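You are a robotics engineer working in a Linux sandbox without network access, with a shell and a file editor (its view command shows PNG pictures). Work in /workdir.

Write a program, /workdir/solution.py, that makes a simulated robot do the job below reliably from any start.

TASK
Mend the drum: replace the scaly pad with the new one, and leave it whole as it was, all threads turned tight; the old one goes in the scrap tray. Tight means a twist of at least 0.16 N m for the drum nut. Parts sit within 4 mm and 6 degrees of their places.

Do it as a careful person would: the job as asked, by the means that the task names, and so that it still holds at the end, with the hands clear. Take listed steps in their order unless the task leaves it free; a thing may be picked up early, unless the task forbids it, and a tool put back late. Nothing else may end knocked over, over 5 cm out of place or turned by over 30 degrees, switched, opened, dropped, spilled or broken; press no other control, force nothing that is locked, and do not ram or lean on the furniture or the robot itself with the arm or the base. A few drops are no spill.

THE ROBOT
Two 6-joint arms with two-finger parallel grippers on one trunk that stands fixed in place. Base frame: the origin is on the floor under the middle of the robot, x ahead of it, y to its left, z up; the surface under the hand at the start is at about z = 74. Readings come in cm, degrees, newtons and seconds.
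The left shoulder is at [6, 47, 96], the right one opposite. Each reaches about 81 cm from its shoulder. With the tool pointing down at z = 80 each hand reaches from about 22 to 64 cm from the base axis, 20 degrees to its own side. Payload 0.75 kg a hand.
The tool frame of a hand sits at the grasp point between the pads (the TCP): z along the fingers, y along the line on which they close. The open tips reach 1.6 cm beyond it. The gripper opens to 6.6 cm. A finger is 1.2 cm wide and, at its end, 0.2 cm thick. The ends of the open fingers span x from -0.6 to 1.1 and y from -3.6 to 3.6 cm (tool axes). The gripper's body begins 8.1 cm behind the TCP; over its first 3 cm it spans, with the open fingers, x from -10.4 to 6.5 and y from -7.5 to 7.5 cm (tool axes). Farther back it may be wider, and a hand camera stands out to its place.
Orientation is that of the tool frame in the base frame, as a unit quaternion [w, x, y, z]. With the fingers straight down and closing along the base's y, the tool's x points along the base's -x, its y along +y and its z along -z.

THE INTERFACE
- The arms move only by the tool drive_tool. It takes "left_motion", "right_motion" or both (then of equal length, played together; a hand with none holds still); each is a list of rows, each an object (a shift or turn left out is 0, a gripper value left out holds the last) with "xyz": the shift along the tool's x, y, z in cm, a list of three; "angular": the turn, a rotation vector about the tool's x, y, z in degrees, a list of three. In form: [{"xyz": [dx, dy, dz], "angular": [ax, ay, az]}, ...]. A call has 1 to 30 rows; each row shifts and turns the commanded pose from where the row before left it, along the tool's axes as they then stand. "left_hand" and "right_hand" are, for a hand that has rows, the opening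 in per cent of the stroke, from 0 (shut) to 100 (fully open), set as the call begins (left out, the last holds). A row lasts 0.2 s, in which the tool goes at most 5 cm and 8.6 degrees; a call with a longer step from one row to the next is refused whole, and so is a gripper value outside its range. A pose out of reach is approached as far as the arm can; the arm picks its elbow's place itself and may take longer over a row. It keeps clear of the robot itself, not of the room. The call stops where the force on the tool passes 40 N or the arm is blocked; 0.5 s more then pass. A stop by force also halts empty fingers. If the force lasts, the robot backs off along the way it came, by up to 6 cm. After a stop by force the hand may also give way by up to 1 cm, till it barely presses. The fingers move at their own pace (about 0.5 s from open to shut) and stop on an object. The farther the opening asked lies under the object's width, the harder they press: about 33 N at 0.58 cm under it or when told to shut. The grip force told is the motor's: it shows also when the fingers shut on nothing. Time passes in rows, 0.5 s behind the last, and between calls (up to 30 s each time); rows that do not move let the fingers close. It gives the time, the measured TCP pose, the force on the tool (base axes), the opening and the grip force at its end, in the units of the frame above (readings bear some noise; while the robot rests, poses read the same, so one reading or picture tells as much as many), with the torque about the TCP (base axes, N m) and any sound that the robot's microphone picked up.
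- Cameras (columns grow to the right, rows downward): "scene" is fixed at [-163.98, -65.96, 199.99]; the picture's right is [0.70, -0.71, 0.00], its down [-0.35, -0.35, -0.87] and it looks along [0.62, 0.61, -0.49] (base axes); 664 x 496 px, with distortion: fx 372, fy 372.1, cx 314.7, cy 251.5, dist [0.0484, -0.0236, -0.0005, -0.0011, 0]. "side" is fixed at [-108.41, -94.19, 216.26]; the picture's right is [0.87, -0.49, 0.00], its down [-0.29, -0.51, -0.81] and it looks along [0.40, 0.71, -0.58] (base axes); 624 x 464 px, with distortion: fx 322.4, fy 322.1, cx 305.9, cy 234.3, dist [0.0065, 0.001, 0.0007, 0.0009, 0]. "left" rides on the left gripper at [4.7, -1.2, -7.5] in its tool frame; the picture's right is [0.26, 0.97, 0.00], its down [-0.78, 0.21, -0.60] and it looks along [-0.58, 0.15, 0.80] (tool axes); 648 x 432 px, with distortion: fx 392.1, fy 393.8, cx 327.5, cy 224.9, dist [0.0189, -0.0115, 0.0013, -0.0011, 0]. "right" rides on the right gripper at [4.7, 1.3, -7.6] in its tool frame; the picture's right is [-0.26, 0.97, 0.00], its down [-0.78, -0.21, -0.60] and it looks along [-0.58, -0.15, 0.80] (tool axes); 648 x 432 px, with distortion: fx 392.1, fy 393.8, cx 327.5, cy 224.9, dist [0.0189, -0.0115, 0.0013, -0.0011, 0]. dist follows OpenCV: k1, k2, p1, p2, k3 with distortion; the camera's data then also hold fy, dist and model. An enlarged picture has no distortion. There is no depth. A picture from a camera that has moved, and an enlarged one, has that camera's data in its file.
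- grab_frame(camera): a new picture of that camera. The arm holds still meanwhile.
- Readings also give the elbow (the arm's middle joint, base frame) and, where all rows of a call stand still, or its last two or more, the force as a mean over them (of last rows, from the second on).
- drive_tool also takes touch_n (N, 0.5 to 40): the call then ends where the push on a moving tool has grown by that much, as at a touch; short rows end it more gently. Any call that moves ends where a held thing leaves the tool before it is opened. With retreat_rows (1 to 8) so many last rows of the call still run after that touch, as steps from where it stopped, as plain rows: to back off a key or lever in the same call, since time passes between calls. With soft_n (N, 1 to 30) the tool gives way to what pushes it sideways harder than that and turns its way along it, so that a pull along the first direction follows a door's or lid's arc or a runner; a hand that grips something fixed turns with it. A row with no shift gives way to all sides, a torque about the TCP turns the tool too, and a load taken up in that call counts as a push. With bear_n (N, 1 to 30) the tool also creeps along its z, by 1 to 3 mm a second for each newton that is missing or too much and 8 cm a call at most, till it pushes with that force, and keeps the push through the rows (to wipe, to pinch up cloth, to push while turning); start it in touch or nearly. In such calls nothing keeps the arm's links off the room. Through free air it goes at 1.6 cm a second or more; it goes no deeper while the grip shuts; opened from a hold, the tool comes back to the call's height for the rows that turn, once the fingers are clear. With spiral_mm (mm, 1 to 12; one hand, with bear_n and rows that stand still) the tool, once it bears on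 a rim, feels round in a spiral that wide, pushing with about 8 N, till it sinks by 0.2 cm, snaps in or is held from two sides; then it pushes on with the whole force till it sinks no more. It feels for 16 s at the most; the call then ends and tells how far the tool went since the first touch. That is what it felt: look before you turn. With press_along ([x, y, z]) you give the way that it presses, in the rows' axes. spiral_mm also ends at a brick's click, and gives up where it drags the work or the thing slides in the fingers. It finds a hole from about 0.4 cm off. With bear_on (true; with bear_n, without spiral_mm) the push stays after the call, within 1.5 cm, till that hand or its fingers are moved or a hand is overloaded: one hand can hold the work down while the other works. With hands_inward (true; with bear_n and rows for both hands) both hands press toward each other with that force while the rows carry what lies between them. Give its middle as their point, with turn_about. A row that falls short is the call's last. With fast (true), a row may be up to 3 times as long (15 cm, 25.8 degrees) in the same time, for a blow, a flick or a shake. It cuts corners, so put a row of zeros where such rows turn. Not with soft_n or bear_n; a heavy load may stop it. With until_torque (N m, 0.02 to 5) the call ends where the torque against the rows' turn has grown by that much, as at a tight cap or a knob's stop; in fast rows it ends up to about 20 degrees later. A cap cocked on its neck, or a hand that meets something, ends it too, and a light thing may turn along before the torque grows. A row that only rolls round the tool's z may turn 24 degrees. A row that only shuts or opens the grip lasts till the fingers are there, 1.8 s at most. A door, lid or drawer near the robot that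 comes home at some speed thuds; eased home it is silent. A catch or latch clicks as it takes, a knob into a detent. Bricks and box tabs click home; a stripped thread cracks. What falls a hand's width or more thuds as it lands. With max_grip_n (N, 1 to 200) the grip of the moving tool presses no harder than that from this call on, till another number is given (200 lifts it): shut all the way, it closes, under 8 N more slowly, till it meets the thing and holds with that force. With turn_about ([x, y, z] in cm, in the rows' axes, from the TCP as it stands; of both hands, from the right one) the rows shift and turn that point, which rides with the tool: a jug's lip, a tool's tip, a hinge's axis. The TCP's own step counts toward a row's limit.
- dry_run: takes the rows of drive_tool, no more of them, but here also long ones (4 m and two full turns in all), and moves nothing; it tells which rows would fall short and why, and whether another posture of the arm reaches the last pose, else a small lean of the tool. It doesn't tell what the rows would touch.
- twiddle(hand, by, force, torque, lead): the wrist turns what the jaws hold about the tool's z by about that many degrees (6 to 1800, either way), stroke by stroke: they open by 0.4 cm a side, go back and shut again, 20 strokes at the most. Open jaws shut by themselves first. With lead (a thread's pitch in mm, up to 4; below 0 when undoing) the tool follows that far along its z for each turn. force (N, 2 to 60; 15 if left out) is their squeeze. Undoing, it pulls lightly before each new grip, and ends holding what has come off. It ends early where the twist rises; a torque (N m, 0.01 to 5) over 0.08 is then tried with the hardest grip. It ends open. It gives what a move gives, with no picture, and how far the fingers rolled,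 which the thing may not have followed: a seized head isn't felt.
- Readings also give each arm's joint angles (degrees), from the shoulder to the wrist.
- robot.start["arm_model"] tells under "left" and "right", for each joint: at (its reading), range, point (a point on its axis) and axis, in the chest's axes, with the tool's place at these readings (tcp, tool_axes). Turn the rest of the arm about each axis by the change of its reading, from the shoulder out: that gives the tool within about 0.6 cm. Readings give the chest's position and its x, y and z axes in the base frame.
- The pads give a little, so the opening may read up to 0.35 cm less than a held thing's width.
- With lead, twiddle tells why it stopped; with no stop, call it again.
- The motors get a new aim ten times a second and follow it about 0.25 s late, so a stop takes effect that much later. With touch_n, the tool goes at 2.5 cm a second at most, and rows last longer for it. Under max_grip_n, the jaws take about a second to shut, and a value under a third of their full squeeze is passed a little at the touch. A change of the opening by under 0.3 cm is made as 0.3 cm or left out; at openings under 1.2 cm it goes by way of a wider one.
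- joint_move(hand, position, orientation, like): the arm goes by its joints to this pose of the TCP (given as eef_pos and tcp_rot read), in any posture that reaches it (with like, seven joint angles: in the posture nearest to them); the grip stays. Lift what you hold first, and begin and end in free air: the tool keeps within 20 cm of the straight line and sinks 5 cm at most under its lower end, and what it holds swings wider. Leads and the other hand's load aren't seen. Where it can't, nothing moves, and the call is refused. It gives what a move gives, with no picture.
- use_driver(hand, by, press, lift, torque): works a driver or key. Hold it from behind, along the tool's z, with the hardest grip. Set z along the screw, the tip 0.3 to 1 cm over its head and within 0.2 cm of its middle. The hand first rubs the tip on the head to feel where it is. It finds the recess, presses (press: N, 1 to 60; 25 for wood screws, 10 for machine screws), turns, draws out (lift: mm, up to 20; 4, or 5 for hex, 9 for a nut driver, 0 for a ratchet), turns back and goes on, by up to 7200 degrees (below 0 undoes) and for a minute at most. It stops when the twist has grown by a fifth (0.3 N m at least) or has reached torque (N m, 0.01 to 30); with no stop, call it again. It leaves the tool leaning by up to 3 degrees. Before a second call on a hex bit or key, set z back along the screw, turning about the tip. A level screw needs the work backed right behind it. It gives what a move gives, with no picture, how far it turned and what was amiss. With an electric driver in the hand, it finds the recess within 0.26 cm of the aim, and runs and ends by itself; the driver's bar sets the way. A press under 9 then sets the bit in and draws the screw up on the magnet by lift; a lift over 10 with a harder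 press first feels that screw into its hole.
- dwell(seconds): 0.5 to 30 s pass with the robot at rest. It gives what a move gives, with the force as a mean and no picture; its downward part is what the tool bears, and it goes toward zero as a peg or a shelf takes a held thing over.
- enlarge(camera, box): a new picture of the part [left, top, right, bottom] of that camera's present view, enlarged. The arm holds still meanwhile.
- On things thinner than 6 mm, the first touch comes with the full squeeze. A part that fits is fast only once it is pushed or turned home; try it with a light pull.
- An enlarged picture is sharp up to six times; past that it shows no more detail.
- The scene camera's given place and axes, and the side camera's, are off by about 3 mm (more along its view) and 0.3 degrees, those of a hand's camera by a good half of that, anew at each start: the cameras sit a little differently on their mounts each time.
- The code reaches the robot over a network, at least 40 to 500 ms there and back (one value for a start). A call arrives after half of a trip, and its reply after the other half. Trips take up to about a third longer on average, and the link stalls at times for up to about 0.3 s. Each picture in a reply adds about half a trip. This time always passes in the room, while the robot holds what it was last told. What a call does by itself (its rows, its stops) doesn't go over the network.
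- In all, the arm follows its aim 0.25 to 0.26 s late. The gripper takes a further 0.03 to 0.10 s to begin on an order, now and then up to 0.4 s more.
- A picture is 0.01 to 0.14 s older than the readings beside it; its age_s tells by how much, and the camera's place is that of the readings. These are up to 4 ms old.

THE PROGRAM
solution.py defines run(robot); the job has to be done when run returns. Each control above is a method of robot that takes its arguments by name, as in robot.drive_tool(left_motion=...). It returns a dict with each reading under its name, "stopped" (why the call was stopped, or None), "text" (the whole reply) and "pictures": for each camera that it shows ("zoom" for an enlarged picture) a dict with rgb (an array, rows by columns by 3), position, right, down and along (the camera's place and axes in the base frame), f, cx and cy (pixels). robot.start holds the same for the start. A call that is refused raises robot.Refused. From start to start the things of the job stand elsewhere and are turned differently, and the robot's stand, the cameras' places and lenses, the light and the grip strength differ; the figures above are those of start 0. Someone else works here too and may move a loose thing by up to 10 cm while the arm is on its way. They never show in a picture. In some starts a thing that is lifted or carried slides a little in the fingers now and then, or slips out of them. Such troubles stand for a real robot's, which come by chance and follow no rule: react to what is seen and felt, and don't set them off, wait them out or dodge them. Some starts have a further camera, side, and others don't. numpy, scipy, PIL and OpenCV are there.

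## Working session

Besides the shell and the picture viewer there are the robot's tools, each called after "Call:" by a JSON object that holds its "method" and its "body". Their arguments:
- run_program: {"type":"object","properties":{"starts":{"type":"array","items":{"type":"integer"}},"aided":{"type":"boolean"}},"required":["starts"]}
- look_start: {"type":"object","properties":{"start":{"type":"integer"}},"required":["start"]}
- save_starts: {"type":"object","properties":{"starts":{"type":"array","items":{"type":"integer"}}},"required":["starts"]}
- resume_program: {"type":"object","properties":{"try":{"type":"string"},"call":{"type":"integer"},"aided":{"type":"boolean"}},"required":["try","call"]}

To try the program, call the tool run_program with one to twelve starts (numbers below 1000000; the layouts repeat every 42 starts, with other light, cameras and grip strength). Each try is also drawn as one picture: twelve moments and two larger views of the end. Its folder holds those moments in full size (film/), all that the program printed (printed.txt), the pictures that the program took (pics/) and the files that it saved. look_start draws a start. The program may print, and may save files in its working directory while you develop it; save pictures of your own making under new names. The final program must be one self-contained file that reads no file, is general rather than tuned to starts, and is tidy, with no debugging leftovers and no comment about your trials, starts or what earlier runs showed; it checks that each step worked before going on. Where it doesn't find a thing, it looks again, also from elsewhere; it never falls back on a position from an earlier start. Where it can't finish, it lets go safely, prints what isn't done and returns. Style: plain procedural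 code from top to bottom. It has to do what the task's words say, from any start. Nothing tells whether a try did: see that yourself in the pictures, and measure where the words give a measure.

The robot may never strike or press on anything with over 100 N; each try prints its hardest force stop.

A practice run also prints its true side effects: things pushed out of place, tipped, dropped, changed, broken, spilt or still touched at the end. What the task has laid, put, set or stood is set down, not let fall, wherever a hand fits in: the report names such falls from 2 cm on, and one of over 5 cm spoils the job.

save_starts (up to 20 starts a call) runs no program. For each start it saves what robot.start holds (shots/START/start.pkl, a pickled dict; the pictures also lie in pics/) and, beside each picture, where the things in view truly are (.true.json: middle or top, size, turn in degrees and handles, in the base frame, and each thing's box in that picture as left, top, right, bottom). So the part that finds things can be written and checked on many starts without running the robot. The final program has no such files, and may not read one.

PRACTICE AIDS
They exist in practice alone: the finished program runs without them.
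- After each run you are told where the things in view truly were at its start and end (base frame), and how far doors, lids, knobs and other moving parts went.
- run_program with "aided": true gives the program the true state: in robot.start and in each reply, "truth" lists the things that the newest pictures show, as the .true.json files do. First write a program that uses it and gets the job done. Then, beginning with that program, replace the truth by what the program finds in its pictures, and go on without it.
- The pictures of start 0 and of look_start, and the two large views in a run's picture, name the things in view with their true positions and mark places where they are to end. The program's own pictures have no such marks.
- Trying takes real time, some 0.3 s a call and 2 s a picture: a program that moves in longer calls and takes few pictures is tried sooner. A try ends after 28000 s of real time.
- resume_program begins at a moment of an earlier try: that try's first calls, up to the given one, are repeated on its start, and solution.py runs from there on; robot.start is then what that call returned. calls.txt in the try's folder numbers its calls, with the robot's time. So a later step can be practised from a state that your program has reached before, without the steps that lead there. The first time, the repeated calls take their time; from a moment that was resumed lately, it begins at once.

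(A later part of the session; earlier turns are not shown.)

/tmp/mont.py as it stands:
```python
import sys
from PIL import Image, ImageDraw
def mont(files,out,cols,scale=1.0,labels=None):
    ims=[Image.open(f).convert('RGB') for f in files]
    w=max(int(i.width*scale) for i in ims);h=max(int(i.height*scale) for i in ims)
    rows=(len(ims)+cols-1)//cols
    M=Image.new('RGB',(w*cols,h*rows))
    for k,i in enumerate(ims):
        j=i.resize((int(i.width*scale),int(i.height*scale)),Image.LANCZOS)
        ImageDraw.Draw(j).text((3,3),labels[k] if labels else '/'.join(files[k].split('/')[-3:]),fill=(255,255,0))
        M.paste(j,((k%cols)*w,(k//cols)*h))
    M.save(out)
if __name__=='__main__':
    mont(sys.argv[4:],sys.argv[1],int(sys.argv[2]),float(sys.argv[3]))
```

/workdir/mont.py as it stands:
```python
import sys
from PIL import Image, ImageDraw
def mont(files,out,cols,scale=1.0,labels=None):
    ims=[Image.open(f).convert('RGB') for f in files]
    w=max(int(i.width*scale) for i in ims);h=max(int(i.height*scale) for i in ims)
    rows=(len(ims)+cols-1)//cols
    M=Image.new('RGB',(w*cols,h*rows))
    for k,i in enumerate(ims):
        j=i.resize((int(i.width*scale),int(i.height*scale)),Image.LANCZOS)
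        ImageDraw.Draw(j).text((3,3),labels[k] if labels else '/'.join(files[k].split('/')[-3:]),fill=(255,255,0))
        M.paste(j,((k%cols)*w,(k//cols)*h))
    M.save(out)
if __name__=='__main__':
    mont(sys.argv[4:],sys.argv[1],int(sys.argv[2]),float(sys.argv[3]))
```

View /workdir/tmp/m.png

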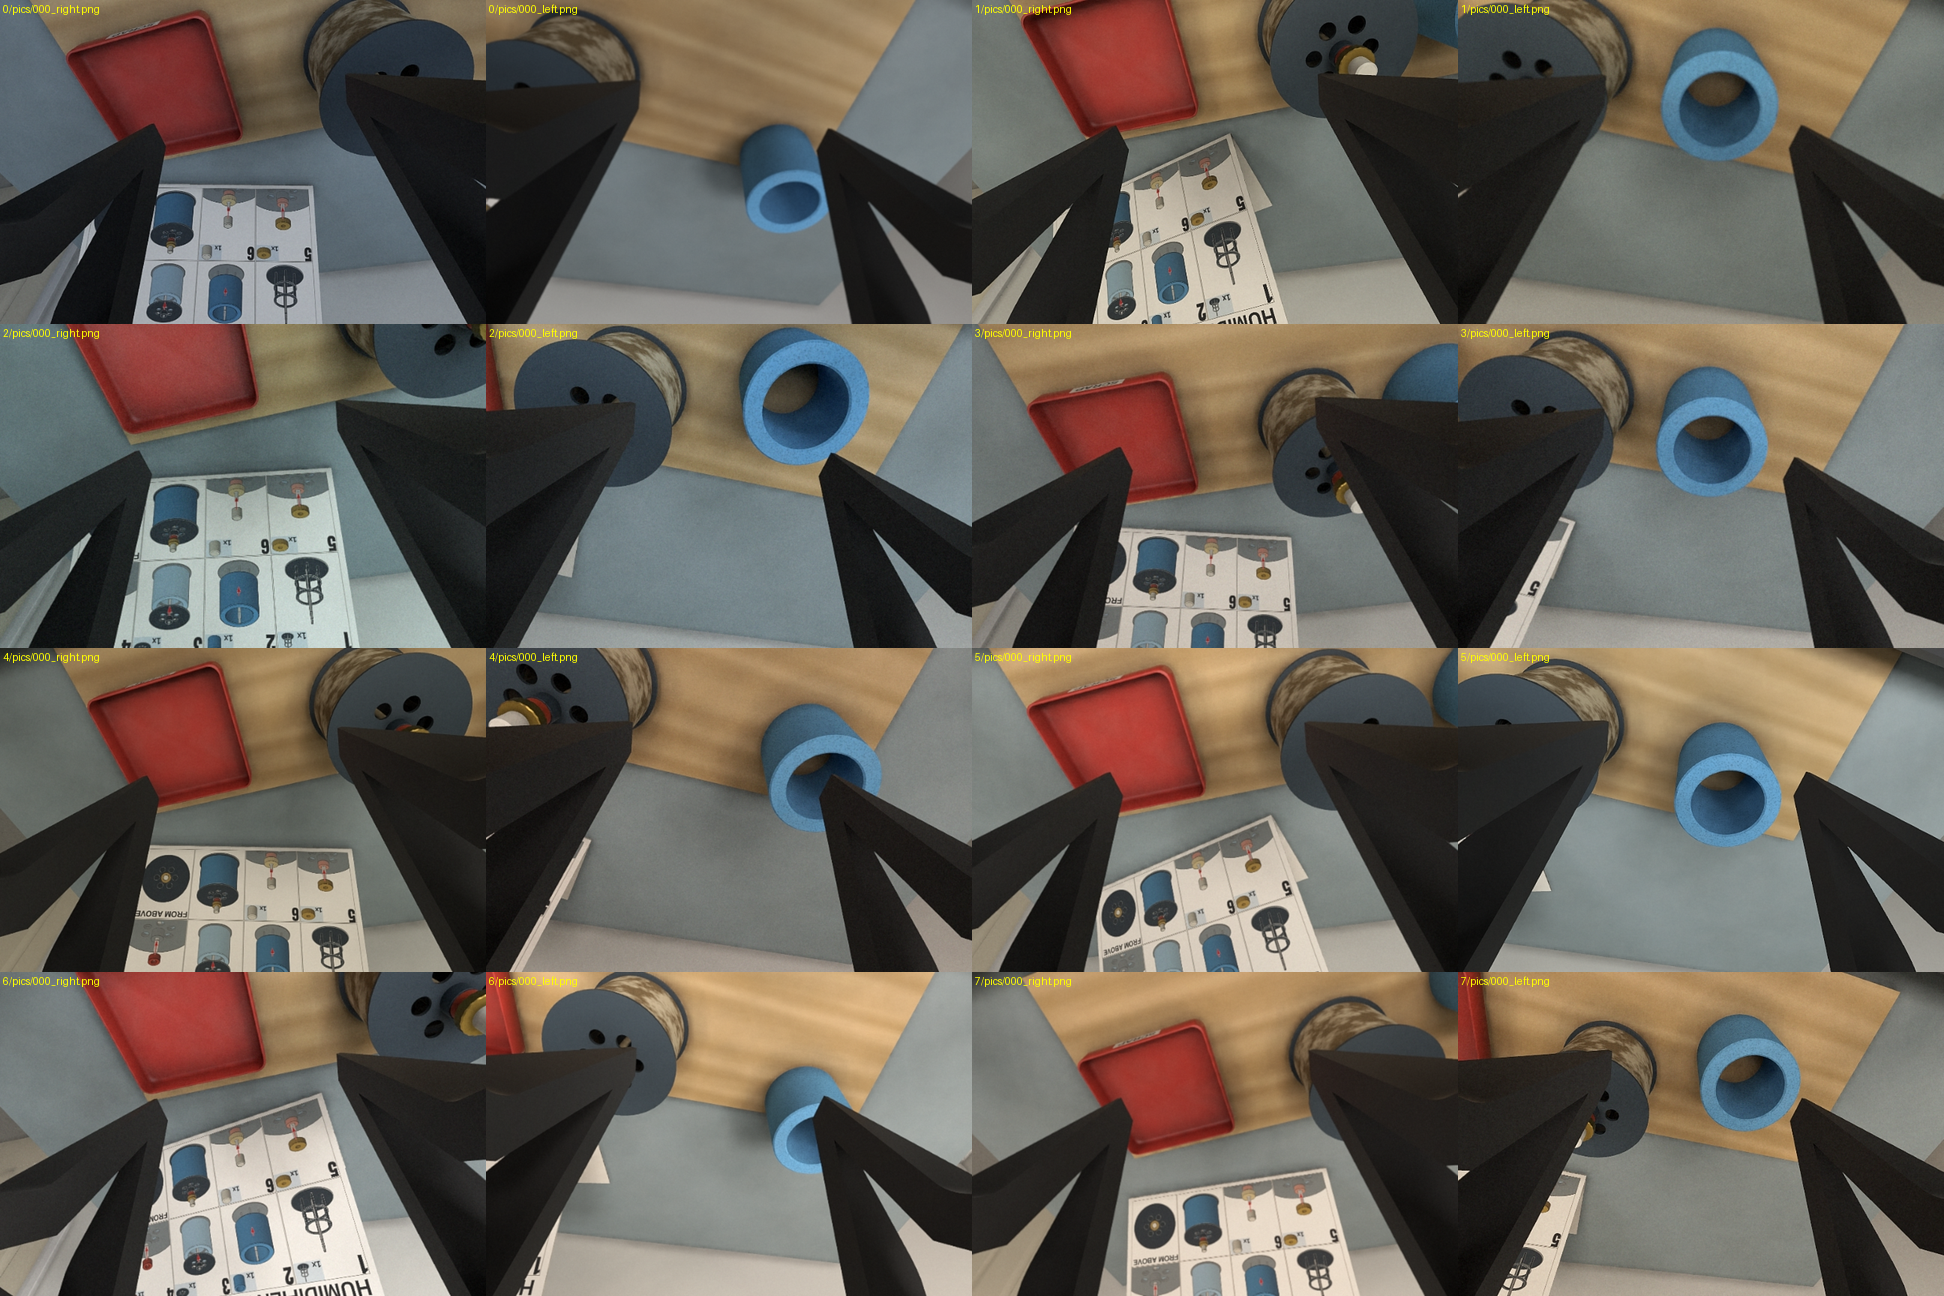

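```bash
cd /workdir; cat > /tmp/sum.py <<'E'
import json,pickle,glob,os
import numpy as np
for s in range(40):
    d=pickle.load(open(f'shots/{s}/start.pkl','rb'))
    th={}
    for f in glob.glob(f'shots/{s}/pics/*.true.json'):
        for t in json.load(open(f))['things']:
            th[t['name']]=t
    print(s, len(d['pictures']), th['drum cage']['centre'][:2], th['new pad']['centre'][:2], th.get('drum leaflet',{}).get('centre',''), [n for n in th if n not in ('axle bush','drum cage','drum kit board','drum nut','end wheel','new pad','scaly pad','scrap tray','scrap','thrust collar','drum leaflet')], end=' ; ')
E
python3 /tmp/sum.py
```

```text
0 4 [41.5, -6.0] [49.1, 24.1]  [] ; 1 4 [36.5, -6.0] [35.4, 11.8]  [] ; 2 4 [36.5, -6.0] [31.6, 13.1] [66.0, -36.0, 87.3] [] ; 3 4 [41.5, 4.0] [41.5, 21.0]  [] ; 4 4 [36.5, 4.0] [39.0, 31.8]  [] ; 5 4 [36.5, -1.0] [37.8, 19.9]  [] ; 6 4 [36.5, -1.0] [44.2, 25.9]  [] ; 7 4 [41.5, 4.0] [35.6, 22.2]  [] ; 8 4 [41.5, 4.0] [47.4, 37.5]  [] ; 9 4 [36.5, -1.0] [41.8, 25.8]  [] ; 10 4 [41.5, 4.0] [38.6, 21.9]  [] ; 11 4 [36.5, -1.0] [38.8, 20.0] [65.3, -27.1, 87.3] [] ; 12 4 [41.5, 4.0] [44.6, 23.4]  [] ; 13 4 [36.5, -1.0] [42.0, 28.0]  [] ; 14 4 [36.5, 4.0] [44.4, 28.6]  [] ; 15 4 [36.5, -6.0] [36.2, 29.2]  [] ; 16 4 [36.5, -1.0] [39.0, 17.4]  [] ; 17 4 [41.5, -6.0] [43.5, 27.9]  [] ; 18 4 [41.5, 4.0] [42.1, 20.1]  [] ; 19 4 [41.5, 4.0] [36.6, 24.3]  [] ; 20 4 [41.5, -6.0] [50.2, 13.1]  [] ; 21 4 [36.5, 4.0] [41.4, 22.7]  [] ; 22 4 [36.5, -6.0] [40.6, 25.6]  [] ; 23 4 [41.5, 4.0] [36.1, 35.7]  [] ; 24 4 [41.5, 4.0] [36.3, 24.4]  [] ; 25 4 [36.5, -6.0] [43.6, 9.9] [64.8, -31.3, 87.3] [] ; 26 4 [46.5, 9.0] [46.8, 26.1]  [] ; 27 4 [41.5, 4.0] [36.0, 32.3]  [] ; 28 4 [36.5, -1.0] [36.1, 30.4]  [] ; 29 4 [41.5, 4.0] [45.7, 36.6]  [] ; 30 4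 [41.5, 4.0] [40.6, 21.8]  [] ; 31 4 [36.5, 9.0] [38.8, 37.6]  [] ; 32 4 [36.5, -6.0] [41.6, 12.2]  [] ; 33 4 [36.5, -6.0] [36.3, 15.1]  [] ; 34 4 [36.5, -1.0] [43.8, 23.7]  [] ; 35 4 [36.5, 9.0] [33.9, 37.5]  [] ; 36 4 [36.5, -1.0] [37.0, 29.6]  [] ; 37 4 [41.5, 4.0] [51.4, 28.7]  [] ; 38 4 [36.5, -6.0] [36.5, 14.0] [68.3, -33.5, 87.3] [] ; 39 4 [36.5, 4.0] [37.9, 23.4]  [] ; 
```

```bash
cd /workdir; cat > base.py <<'E'
import numpy as np, pickle, time
from scipy.spatial.transform import Rotation as Rot
np.set_printoptions(precision=2, suppress=True, linewidth=200)
DOWN = np.diag([-1.0, 1.0, -1.0])
def rz(a): return Rot.from_euler('z', a, degrees=True).as_matrix()
def ry(a): return Rot.from_euler('y', a, degrees=True).as_matrix()
def rx(a): return Rot.from_euler('x', a, degrees=True).as_matrix()
def pose(r, h):
    q = r[h + '_tcp_rot']
    return np.array(r[h + '_eef_pos'], float), Rot.from_quat([q[1], q[2], q[3], q[0]]).as_matrix()
def rows_between(p0, R0, p1, R1, step=3.0, turn=7.0):
    rv = Rot.from_matrix(R0.T @ R1).as_rotvec(degrees=True)
    n = int(max(1, np.ceil(np.linalg.norm(p1 - p0) / step), np.ceil(np.linalg.norm(rv) / turn)))
    rows = []; R = R0
    for i in range(n):
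        rows.append({'xyz': (R.T @ (p1 - p0) / n).tolist(), 'angular': (rv / n).tolist()})
        R = R @ Rot.from_rotvec(rv / n, degrees=True).as_matrix()
    return rows
E
cat > exp1.py <<'E'
def run(robot):
    r = robot.start
    log = []
    def go(h, p, R, **k):
        nonlocal r
        p0, R0 = pose(r, h)
        r = robot.drive_tool(**{h + '_motion': rows_between(p0, R0, np.array(p, float), R)}, **k)
        p1, R1 = pose(r, h)
        print('go', h, p, '->', p1, Rot.from_matrix(R1 @ R.T).as_rotvec(degrees=True), r['stopped'], list(r.get('pictures', {})))
    T = {t['name']: t for t in r['truth']} if isinstance(r['truth'], list) else r['truth']
    print(type(r['truth']), list(T))
    c = np.array([36.5, -6, 0])
    go('left', [28, 25, 110], DOWN)
    print(r['text'])
    go('right', [40, -28, 105], ry(-25) @ DOWN)
    x = robot.grab_frame(camera='right'); print(x['text'], list(x))
    robot.enlarge(camera='right', box=[160, 100, 480, 330])
    go('right', [36, -6, 104], DOWN)
    robot.grab_frame(camera='right')
    go('right', [30, -6, 100], ry(-20) @ DOWN)
    robot.grab_frame(camera='right')
    go('right', [26, -6, 96], ry(-45) @ DOWN)
    robot.grab_frame(camera='right')
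    robot.enlarge(camera='right', box=[200, 100, 500, 330])
    robot.enlarge(camera='scene', box=[400, 200, 620, 340])
    robot.enlarge(camera='side', box=[400, 200, 620, 340])
    for k in range(3):
        r = robot.drive_tool(right_motion=[{}]); print(pose(r, 'right')[0])
E
cat base.py exp1.py > solution.py
```

```text
(no output)
```

Call:
{"method": "run_program", "body": {"starts": [1], "aided": true}}

```text
start 1: the program ran to its end; ended at 12 s after 16 calls; force stops 0; side effects: none; picture: runs/003_start1/film.png
truly, at the start (base frame, cm): new pad middle [35.4, 11.8, 81.2], turned -90.0 degrees; end wheel middle [36.5, -6.0, 90.0], turned -90.0 degrees; thrust collar middle [36.5, -6.0, 91.9], turned -90.0 degrees; drum nut middle [36.5, -6.0, 93.1], turned -90.0 degrees; axle bush middle [36.5, -6.0, 95.0], turned -90.0 degrees; scaly pad middle [36.5, -6.0, 83.4], turned -90.0 degrees; scrap top [36.0, -32.5, 75.6], turned -90.0 degrees; drum cage middle [36.5, -6.0, 85.5], turned -90.0 degrees; drum kit board middle [32.0, -6.0, 75.5], turned -90.0 degrees; scrap tray middle [36.0, -32.5, 76.9], turned -90.0 degrees
truly, at the end (base frame, cm): new pad middle [35.4, 11.8, 81.2], turned -90.0 degrees; end wheel middle [36.5, -6.0, 90.0], turned -90.0 degrees; thrust collar middle [36.5, -6.0, 91.9], turned -90.0 degrees; drum nut middle [36.5, -6.0, 93.1], turned -90.0 degrees; axle bush middle [36.5, -6.0, 95.0], turned -90.0 degrees; scaly pad middle [36.5, -6.0, 83.4], turned -90.0 degrees; scrap top [36.0, -32.5, 75.6], turned -90.0 degrees; drum cage middle [36.5, -6.0, 85.5], turned -90.0 degrees; drum kit board middle [32.0, -6.0, 75.5], turned -90.0 degrees; scrap tray middle [36.0, -32.5, 76.9], turned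 -90.0 degrees
<class 'list'> ['new pad', 'end wheel', 'thrust collar', 'drum nut', 'axle bush', 'scaly pad', 'scrap', 'drum cage', 'drum kit board', 'scrap tray']
go left [28, 25, 110] -> [ 28.03  24.76 109.86] [-0.23  0.    0.23] None []
clock: 1.8
left_eef_pos: [28.03, 24.76, 109.86]
left_tcp_rot: [0.0, -0.002, 1.0, -0.002]
left_ft_force: [1.0, -1.8, 2.4]
left_wrist_torque: [0.04, 0.04, 0.06]
left_opening: 6.6
left_grip_force: 0.2
left_joint angles: [45.2, -8.5, 0.0, 92.2, 0.2, 96.2, 45.4]
left_elbow: [7.01, 46.0, 126.6]
right_eef_pos: [31.11, -16.81, 112.25]
right_tcp_rot: [-0.007, -0.004, 1.0, -0.009]
right_ft_force: [-1.1, -1.7, -2.4]
right_wrist_torque: [0.03, 0.0, 0.0]
right_opening: 6.6
right_grip_force: 0.0
right_joint angles: [50.2, 9.3, 0.0, 66.1, 0.0, 106.0, 49.8]
right_elbow: [12.78, -38.8, 124.7]
left joints allow a turn about the tool's z of: [220.0, -130.0]
chest position: [0.01, 0.01, 96.01]
chest axes: [[1.0, 0.0, 0.0], [0.0, 1.0, 0.0], [0.0, 0.0, 1.0]]
go right [40, -28, 105] -> [ 40.08 -27.87 104.75] [ 0.44  0.63 -0.37] None []
taken ['stopped', 'text', 'taken', 'truth', 'pictures']
go right [36, -6, 104] -> [ 35.95  -6.23 103.91] [-0.69 -0.69  0.69] None []
go right [30, -6, 100] -> [30.09 -5.68 99.48] [-0.5   0.66 -0.44] None []
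go right [26, -6, 96] -> [25.85 -5.82 96.9 ] [ 0.87 -0.65 -0.01] None []
[25.93 -5.92 96.8 ]
[25.93 -5.93 96.79]
[25.92 -5.94 96.77]
```

```bash
cd /workdir; ls runs/003_start1 runs/003_start1/pics; cat runs/003_start1/calls.txt | cut -c1-200; python3 mont.py tmp/m.png 3 1 $(ls runs/003_start1/pics/*.png | grep -v 000_)
```

```text
runs/003_start1:
calls.txt
film
film.png
pics
printed.txt
solution.py

runs/003_start1/pics:
000_left.json
000_left.png
000_right.json
000_right.png
000_scene.json
000_scene.png
000_side.json
000_side.png
003_right.json
003_right.png
004_zoom.json
004_zoom.png
007_right.json
007_right.png
009_right.json
009_right.png
011_right.json
011_right.png
012_zoom.json
012_zoom.png
013_zoom.json
013_zoom.png
014_zoom.json
014_zoom.png
1 1.8 s drive_tool
2 3.6 s drive_tool
3 3.7 s grab_frame
4 3.8 s enlarge
5 6.1 s drive_tool
6 6.2 s grab_frame
7 7.4 s drive_tool
8 7.5 s grab_frame
9 9.0 s drive_tool
10 9.0 s grab_frame
11 9.2 s enlarge
12 9.3 s enlarge
13 9.5 s enlarge
14 10.3 s drive_tool
15 11.1 s drive_tool
16 11.9 s drive_tool
```

View /workdir/tmp/m.png

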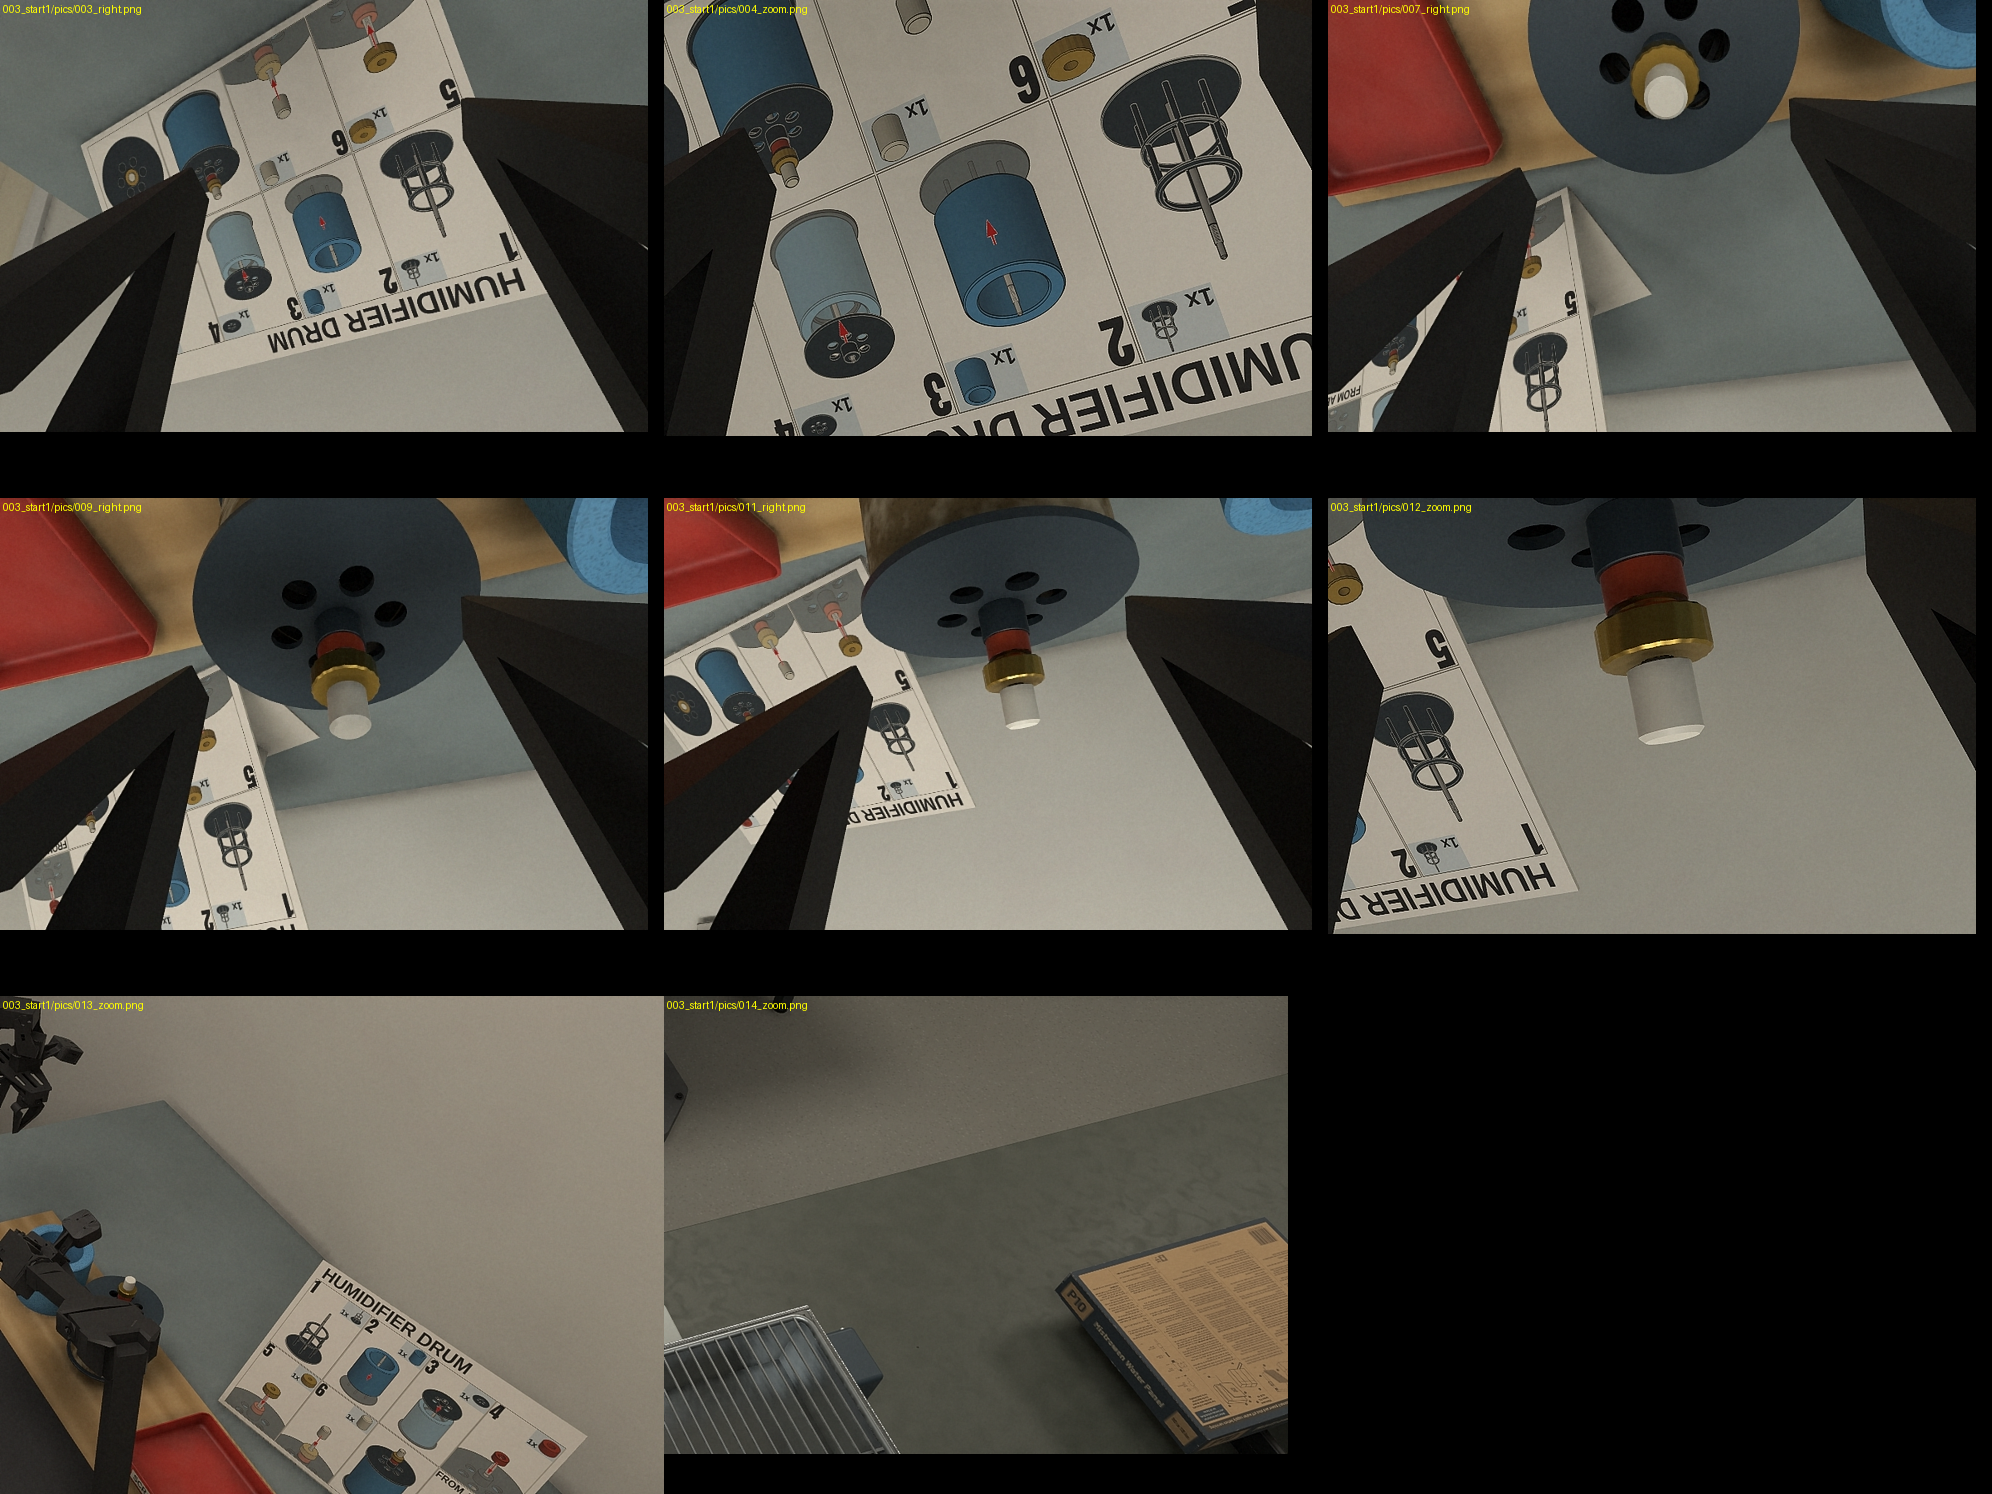

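```bash
cd /workdir; cat > dev.py <<'E'
import json, numpy as np, cv2
from PIL import Image
from scipy.spatial.transform import Rotation as Rot
np.set_printoptions(precision=2, suppress=True, linewidth=200)
def loadpic(path):
    d=json.load(open(path.replace('.png','.json')))
    for k in ('position','right','down','along','dist'):
        if k in d: d[k]=np.array(d[k],float)
    d['rgb']=np.array(Image.open(path).convert('RGB'))
    return d
def camR(p):
    M=np.stack([p['right'],p['down'],p['along']],1); u,s,v=np.linalg.svd(M); return u@v
def projc(p,Q):
    x=Q[...,0]/Q[...,2]; y=Q[...,1]/Q[...,2]
    if p.get('dist') is not None:
        k1,k2,p1,p2,k3=p['dist']; r2=x*x+y*y; g=1+k1*r2+k2*r2*r2+k3*r2**3
        x,y=x*g+2*p1*x*y+p2*(r2+2*x*x), y*g+p1*(r2+2*y*y)+2*p2*x*y
    return np.stack([p['f']*x+p['cx'],p.get('fy',p['f'])*y+p['cy']],-1)
def proj(p,P): return projc(p,(np.asarray(P)-p['position'])@camR(p))
def circ(c,r,z,n=90):
    a=np.linspace(0,2*np.pi,n,endpoint=False); return np.stack([c[0]+r*np.cos(a),c[1]+r*np.sin(a),0*a+z],1)
def draw(im,uv,col=(0,255,0),s=1):
    for u,v in uv:
        if abs(u)<1e4 and abs(v)<1e4: cv2.circle(im,(int(round((u+.5)*s-.5)),int(round((v+.5)*s-.5))),1,col,-1)
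E
cat runs/003_start1/pics/012_zoom.json; echo; cat runs/003_start1/pics/011_right.json; python3 - <<'E'
from dev import *
ims=[]
for n in ['007_right','009_right','011_right','012_zoom']:
    p=loadpic(f'runs/003_start1/pics/{n}.png'); im=p['rgb'][:432].copy()
    im=(255*(im/255)**0.7).astype(np.uint8)
    for r,z in [(6.65,89.8),(1.1,91.4),(1.5,92.4),(1.5,93.8),(.85,95.95)]:
        draw(im,proj(p,circ([36.5,-6],r,z)))
    ims.append(im)
Image.fromarray(np.vstack([np.hstack(ims[:2]),np.hstack(ims[2:])])).save('tmp/m.png')
E
```

```text
{"position": [17.18, -4.71, 98.69], "right": [0.176, 0.9647, 0.1961], "down": [0.1126, -0.2176, 0.9695], "along": [0.978, -0.1486, -0.147], "f": 747.9, "cx": 280.9, "cy": 237.0, "age_s": 0.098}
{"position": [17.17, -4.67, 98.74], "right": [0.1763, 0.9644, 0.1973], "down": [0.1139, -0.219, 0.969], "along": [0.9778, -0.1484, -0.1484], "f": 392.1, "cx": 327.5, "cy": 224.9, "fy": 393.8, "dist": [0.0189, -0.0115, 0.0013, -0.0011, 0], "model": "radial", "age_s": 0.125}
```

View /workdir/tmp/m.png

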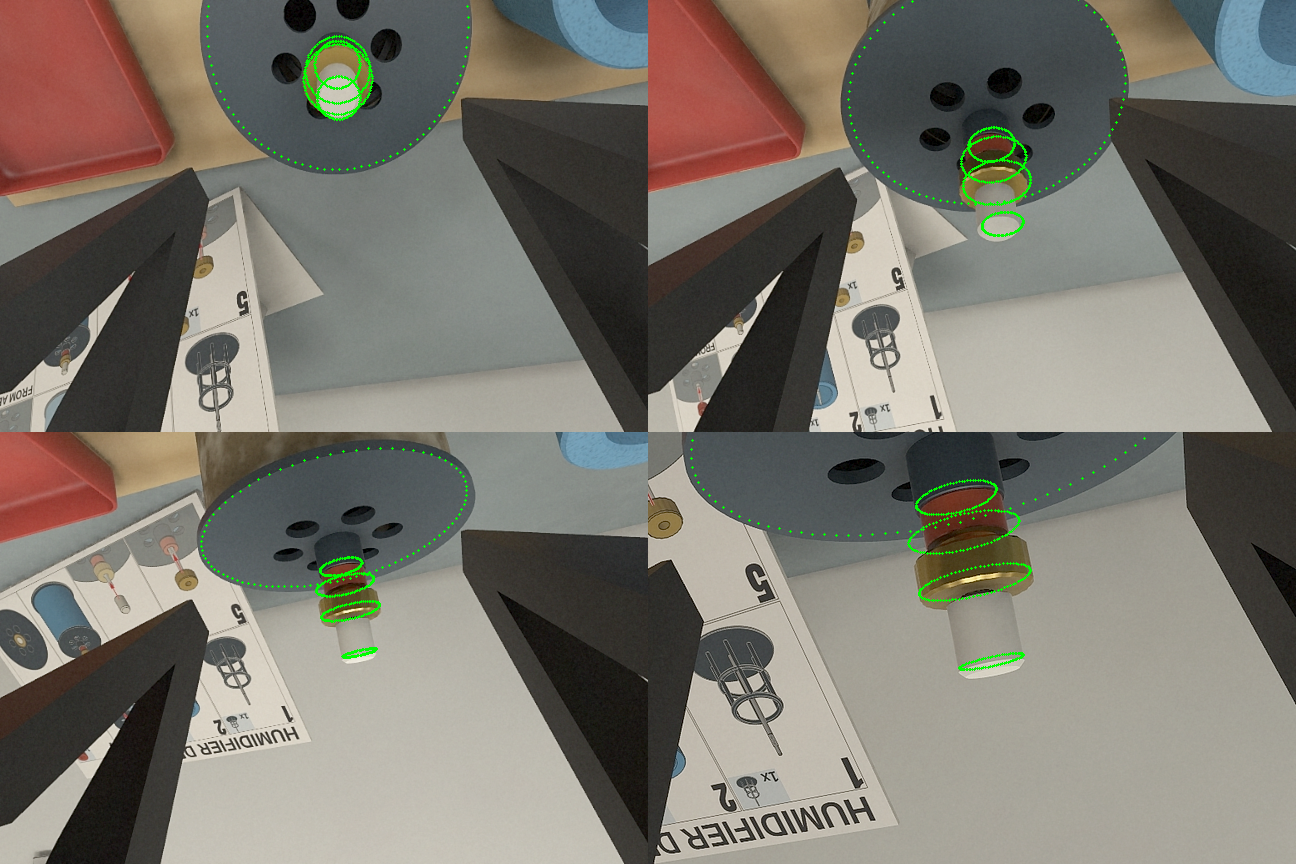

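```bash
cd /workdir; python3 - <<'E'
import pickle
from base import *
for s in range(0,40,4):
    d=pickle.load(open(f'shots/{s}/start.pkl','rb'))
    for h in ('right','left'):
        p=d['pictures'][h]; P,R=pose(d,h)
        print(s,h,p['rgb'].shape[:2],p['f'],p['cx'],p['cy'],R.T@(p['position']-P),R.T@p['along'],R.T@p['right'],end=' | ')
    print(d['pictures']['scene']['position'])
E
python3 mont.py tmp/m.png 6 0.5 $(for s in 8 10 12 14 16 18 20 22 24 25 26 28 29 31 35 37 38 39; do echo shots/$s/pics/000_right.png shots/$s/pics/000_left.png; done)
```

```text
0 right (432, 648) 392.1 327.5 224.9 [ 4.81  1.24 -7.5 ] [-0.58 -0.15  0.8 ] [-0.26  0.97  0.  ] | 0 left (432, 648) 392.1 327.5 224.9 [ 4.56 -1.2  -7.61] [-0.58  0.15  0.8 ] [0.26 0.97 0.  ] | [-163.98  -65.96  199.99]
4 right (432, 648) 392.1 327.5 224.9 [ 4.65  1.24 -7.5 ] [-0.58 -0.15  0.8 ] [-0.26  0.97 -0.  ] | 4 left (432, 648) 392.1 327.5 224.9 [ 4.87 -1.19 -7.61] [-0.58  0.15  0.8 ] [0.26 0.97 0.  ] | [-125.83  -81.34  205.39]
8 right (432, 648) 392.1 327.5 224.9 [ 4.77  1.23 -7.5 ] [-0.58 -0.15  0.8 ] [-0.25  0.97 -0.  ] | 8 left (432, 648) 392.1 327.5 224.9 [ 4.58 -1.21 -7.6 ] [-0.58  0.15  0.8 ] [0.26 0.97 0.  ] | [-108.72  -72.29  231.43]
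12 right (432, 648) 392.1 327.5 224.9 [ 4.76  1.29 -7.49] [-0.58 -0.15  0.8 ] [-0.26  0.97 -0.  ] | 12 left (432, 648) 392.1 327.5 224.9 [ 4.57 -1.27 -7.61] [-0.58  0.15  0.8 ] [0.26 0.97 0.  ] | [ -34.41 -164.32  163.2 ]
16 right (432, 648) 392.1 327.5 224.9 [ 4.75  1.17 -7.49] [-0.58 -0.15  0.8 ] [-0.26  0.97 -0.  ] | 16 left (432, 648) 392.1 327.5 224.9 [ 4.65 -1.08 -7.64] [-0.58  0.15  0.8 ] [0.26 0.97 0.  ] | [-159.55  -50.35  221.01]
20 right (432, 648) 392.1 327.5 224.9 [ 4.75  1.2  -7.49] [-0.58 -0.15  0.8 ] [-0.26  0.97 -0.  ] | 20 left (432, 648) 392.1 327.5 224.9 [ 4.57 -1.17 -7.6 ] [-0.58  0.15  0.8 ] [0.26 0.97 0.  ] | [-127.35 -133.5   217.  ]
24 right (432, 648) 392.1 327.5 224.9 [ 4.67  1.22 -7.51] [-0.58 -0.15  0.8 ] [-0.25  0.97  0.  ] | 24 left (432, 648) 392.1 327.5 224.9 [ 4.88 -1.18 -7.64] [-0.58  0.15  0.8 ] [0.26 0.97 0.  ] | [ -98.58 -127.06  233.47]
28 right (432, 648) 392.1 327.5 224.9 [ 4.76  1.27 -7.48] [-0.58 -0.15  0.8 ] [-0.26  0.97 -0.  ] | 28 left (432, 648) 392.1 327.5 224.9 [ 4.57 -1.38 -7.64] [-0.58  0.15  0.8 ] [ 0.26  0.97 -0.  ] | [-64.78 -93.16 228.4 ]
32 right (432, 648) 392.1 327.5 224.9 [ 4.73  1.23 -7.5 ] [-0.58 -0.15  0.8 ] [-0.26  0.97  0.  ] | 32 left (432, 648) 392.1 327.5 224.9 [ 4.6  -1.2  -7.61] [-0.58  0.15  0.8 ] [0.26 0.97 0.  ] | [ -76.53 -118.82  202.7 ]
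36 right (432, 648) 392.1 327.5 224.9 [ 4.68  1.27 -7.51] [-0.58 -0.15  0.8 ] [-0.26  0.97 -0.  ] | 36 left (432, 648) 392.1 327.5 224.9 [ 4.75 -1.32 -7.6 ] [-0.58  0.15  0.8 ] [0.26 0.97 0.  ] | [-57.63 -94.85 223.36]
```

View /workdir/tmp/m.png

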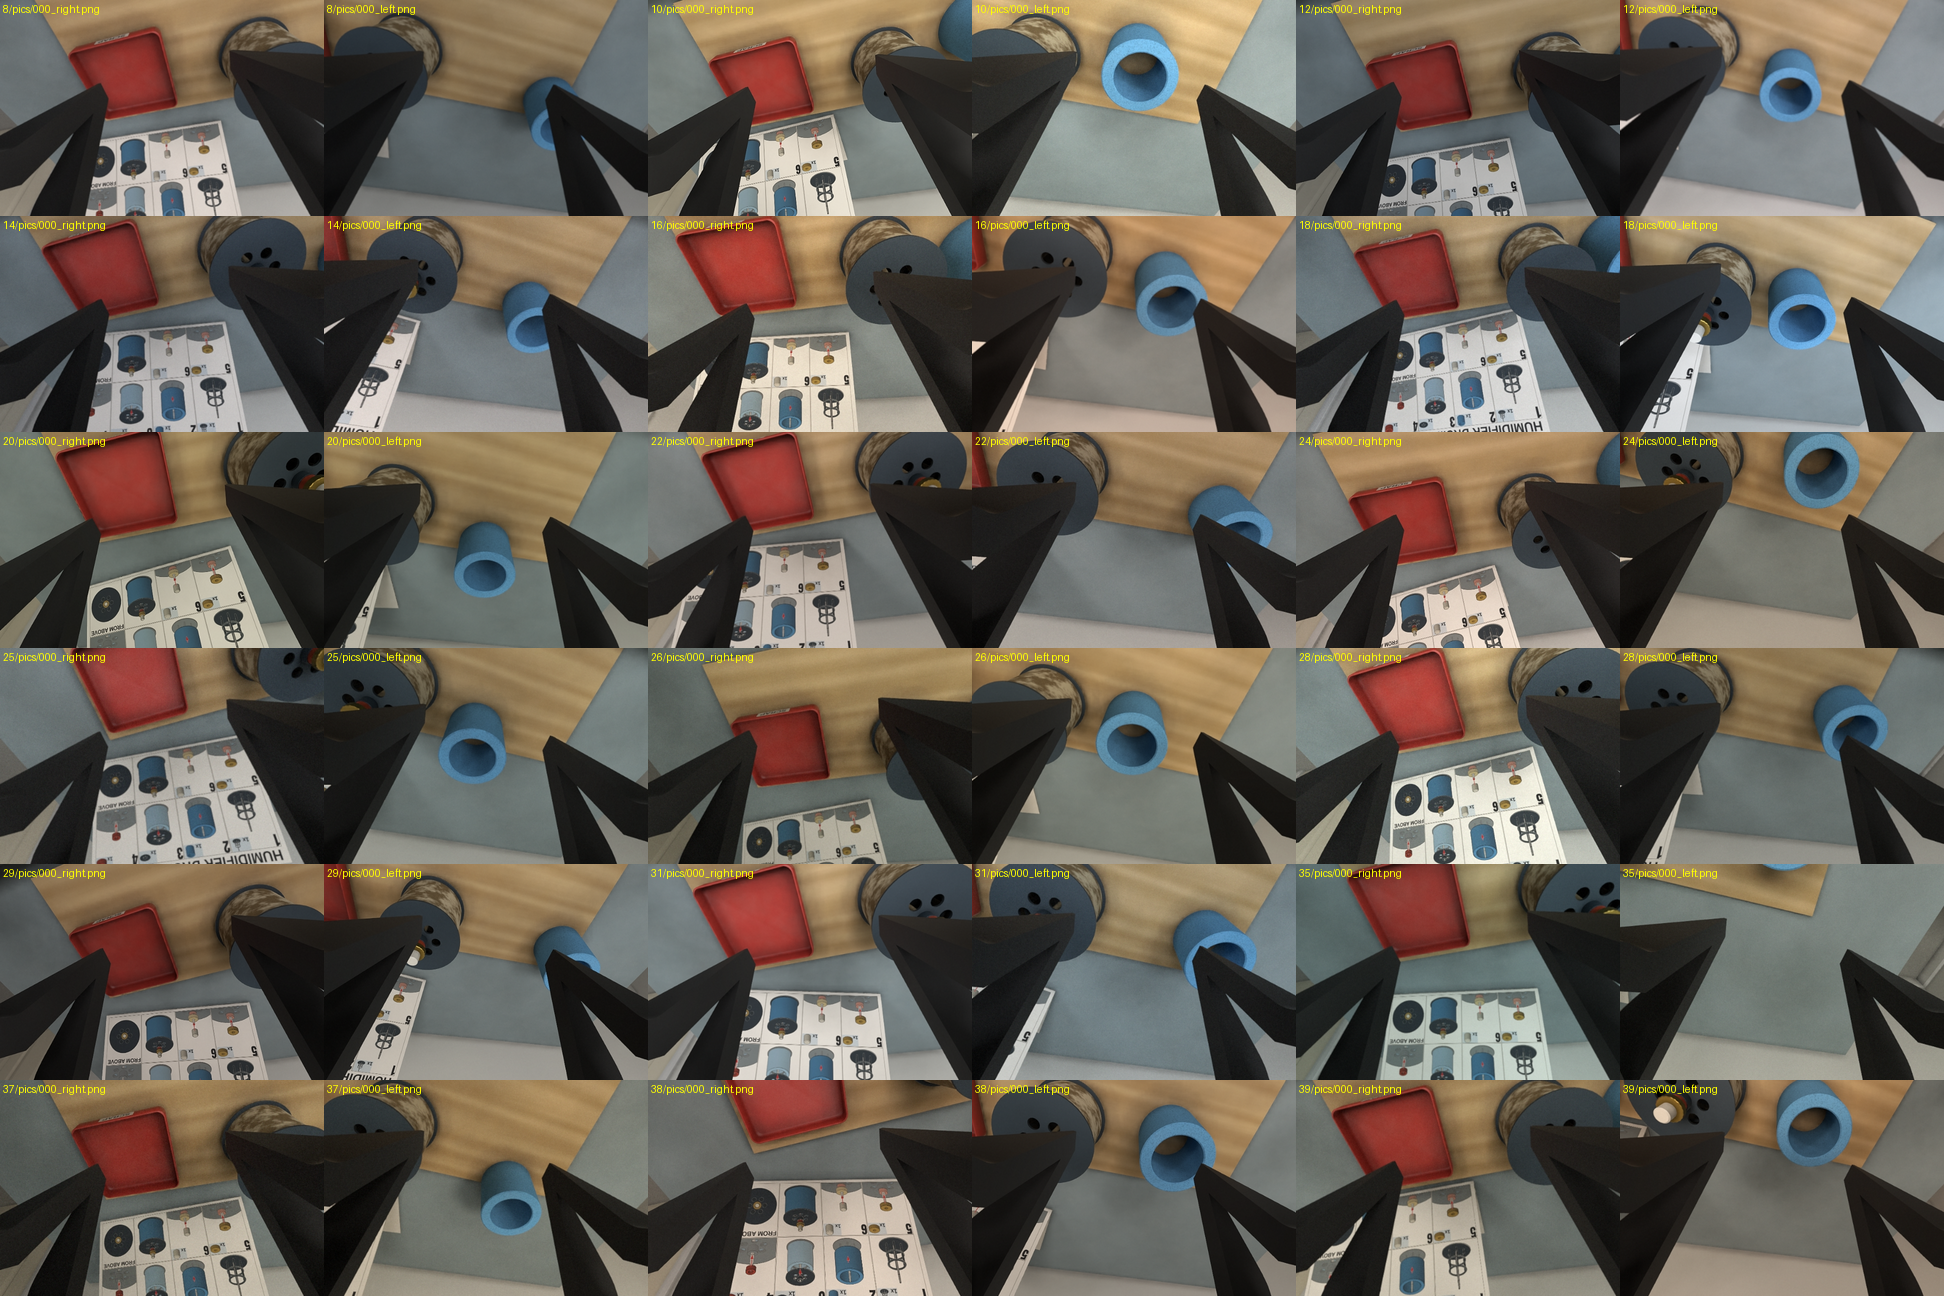

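```bash
cd /workdir; python3 - <<'E'
import pickle,cv2
from base import *
from PIL import Image
out=[]
for h in ('right','left'):
    A=[]
    for s in range(40):
        d=pickle.load(open(f'shots/{s}/start.pkl','rb'))
        A.append(d['pictures'][h]['rgb'].astype(float))
    A=np.array(A)
    out.append(np.hstack([np.clip(A.mean(0)*1.5,0,255),np.clip(A.max(0),0,255)]))
    M=[]
    for s in range(40):
        d=pickle.load(open(f'shots/{s}/start.pkl','rb'));p=d['pictures'][h]; P,R=pose(d,h)
        M.append(np.r_[R.T@(p['position']-P),Rot.from_matrix(R.T@np.stack([p['right'],p['down'],p['along']],1)).as_rotvec(degrees=True)])
    M=np.array(M); np.set_printoptions(precision=3); print(h,M.mean(0),M.std(0))
Image.fromarray(np.vstack(out).astype(np.uint8)).save('tmp/m.png')
E
```

```text
right [  4.726   1.256  -7.494 -25.668 -33.364 100.811] [0.043 0.046 0.016 0.071 0.082 0.077]
left [  4.669  -1.253  -7.615 -31.121 -23.985  72.398] [0.095 0.114 0.015 0.068 0.069 0.06 ]
```

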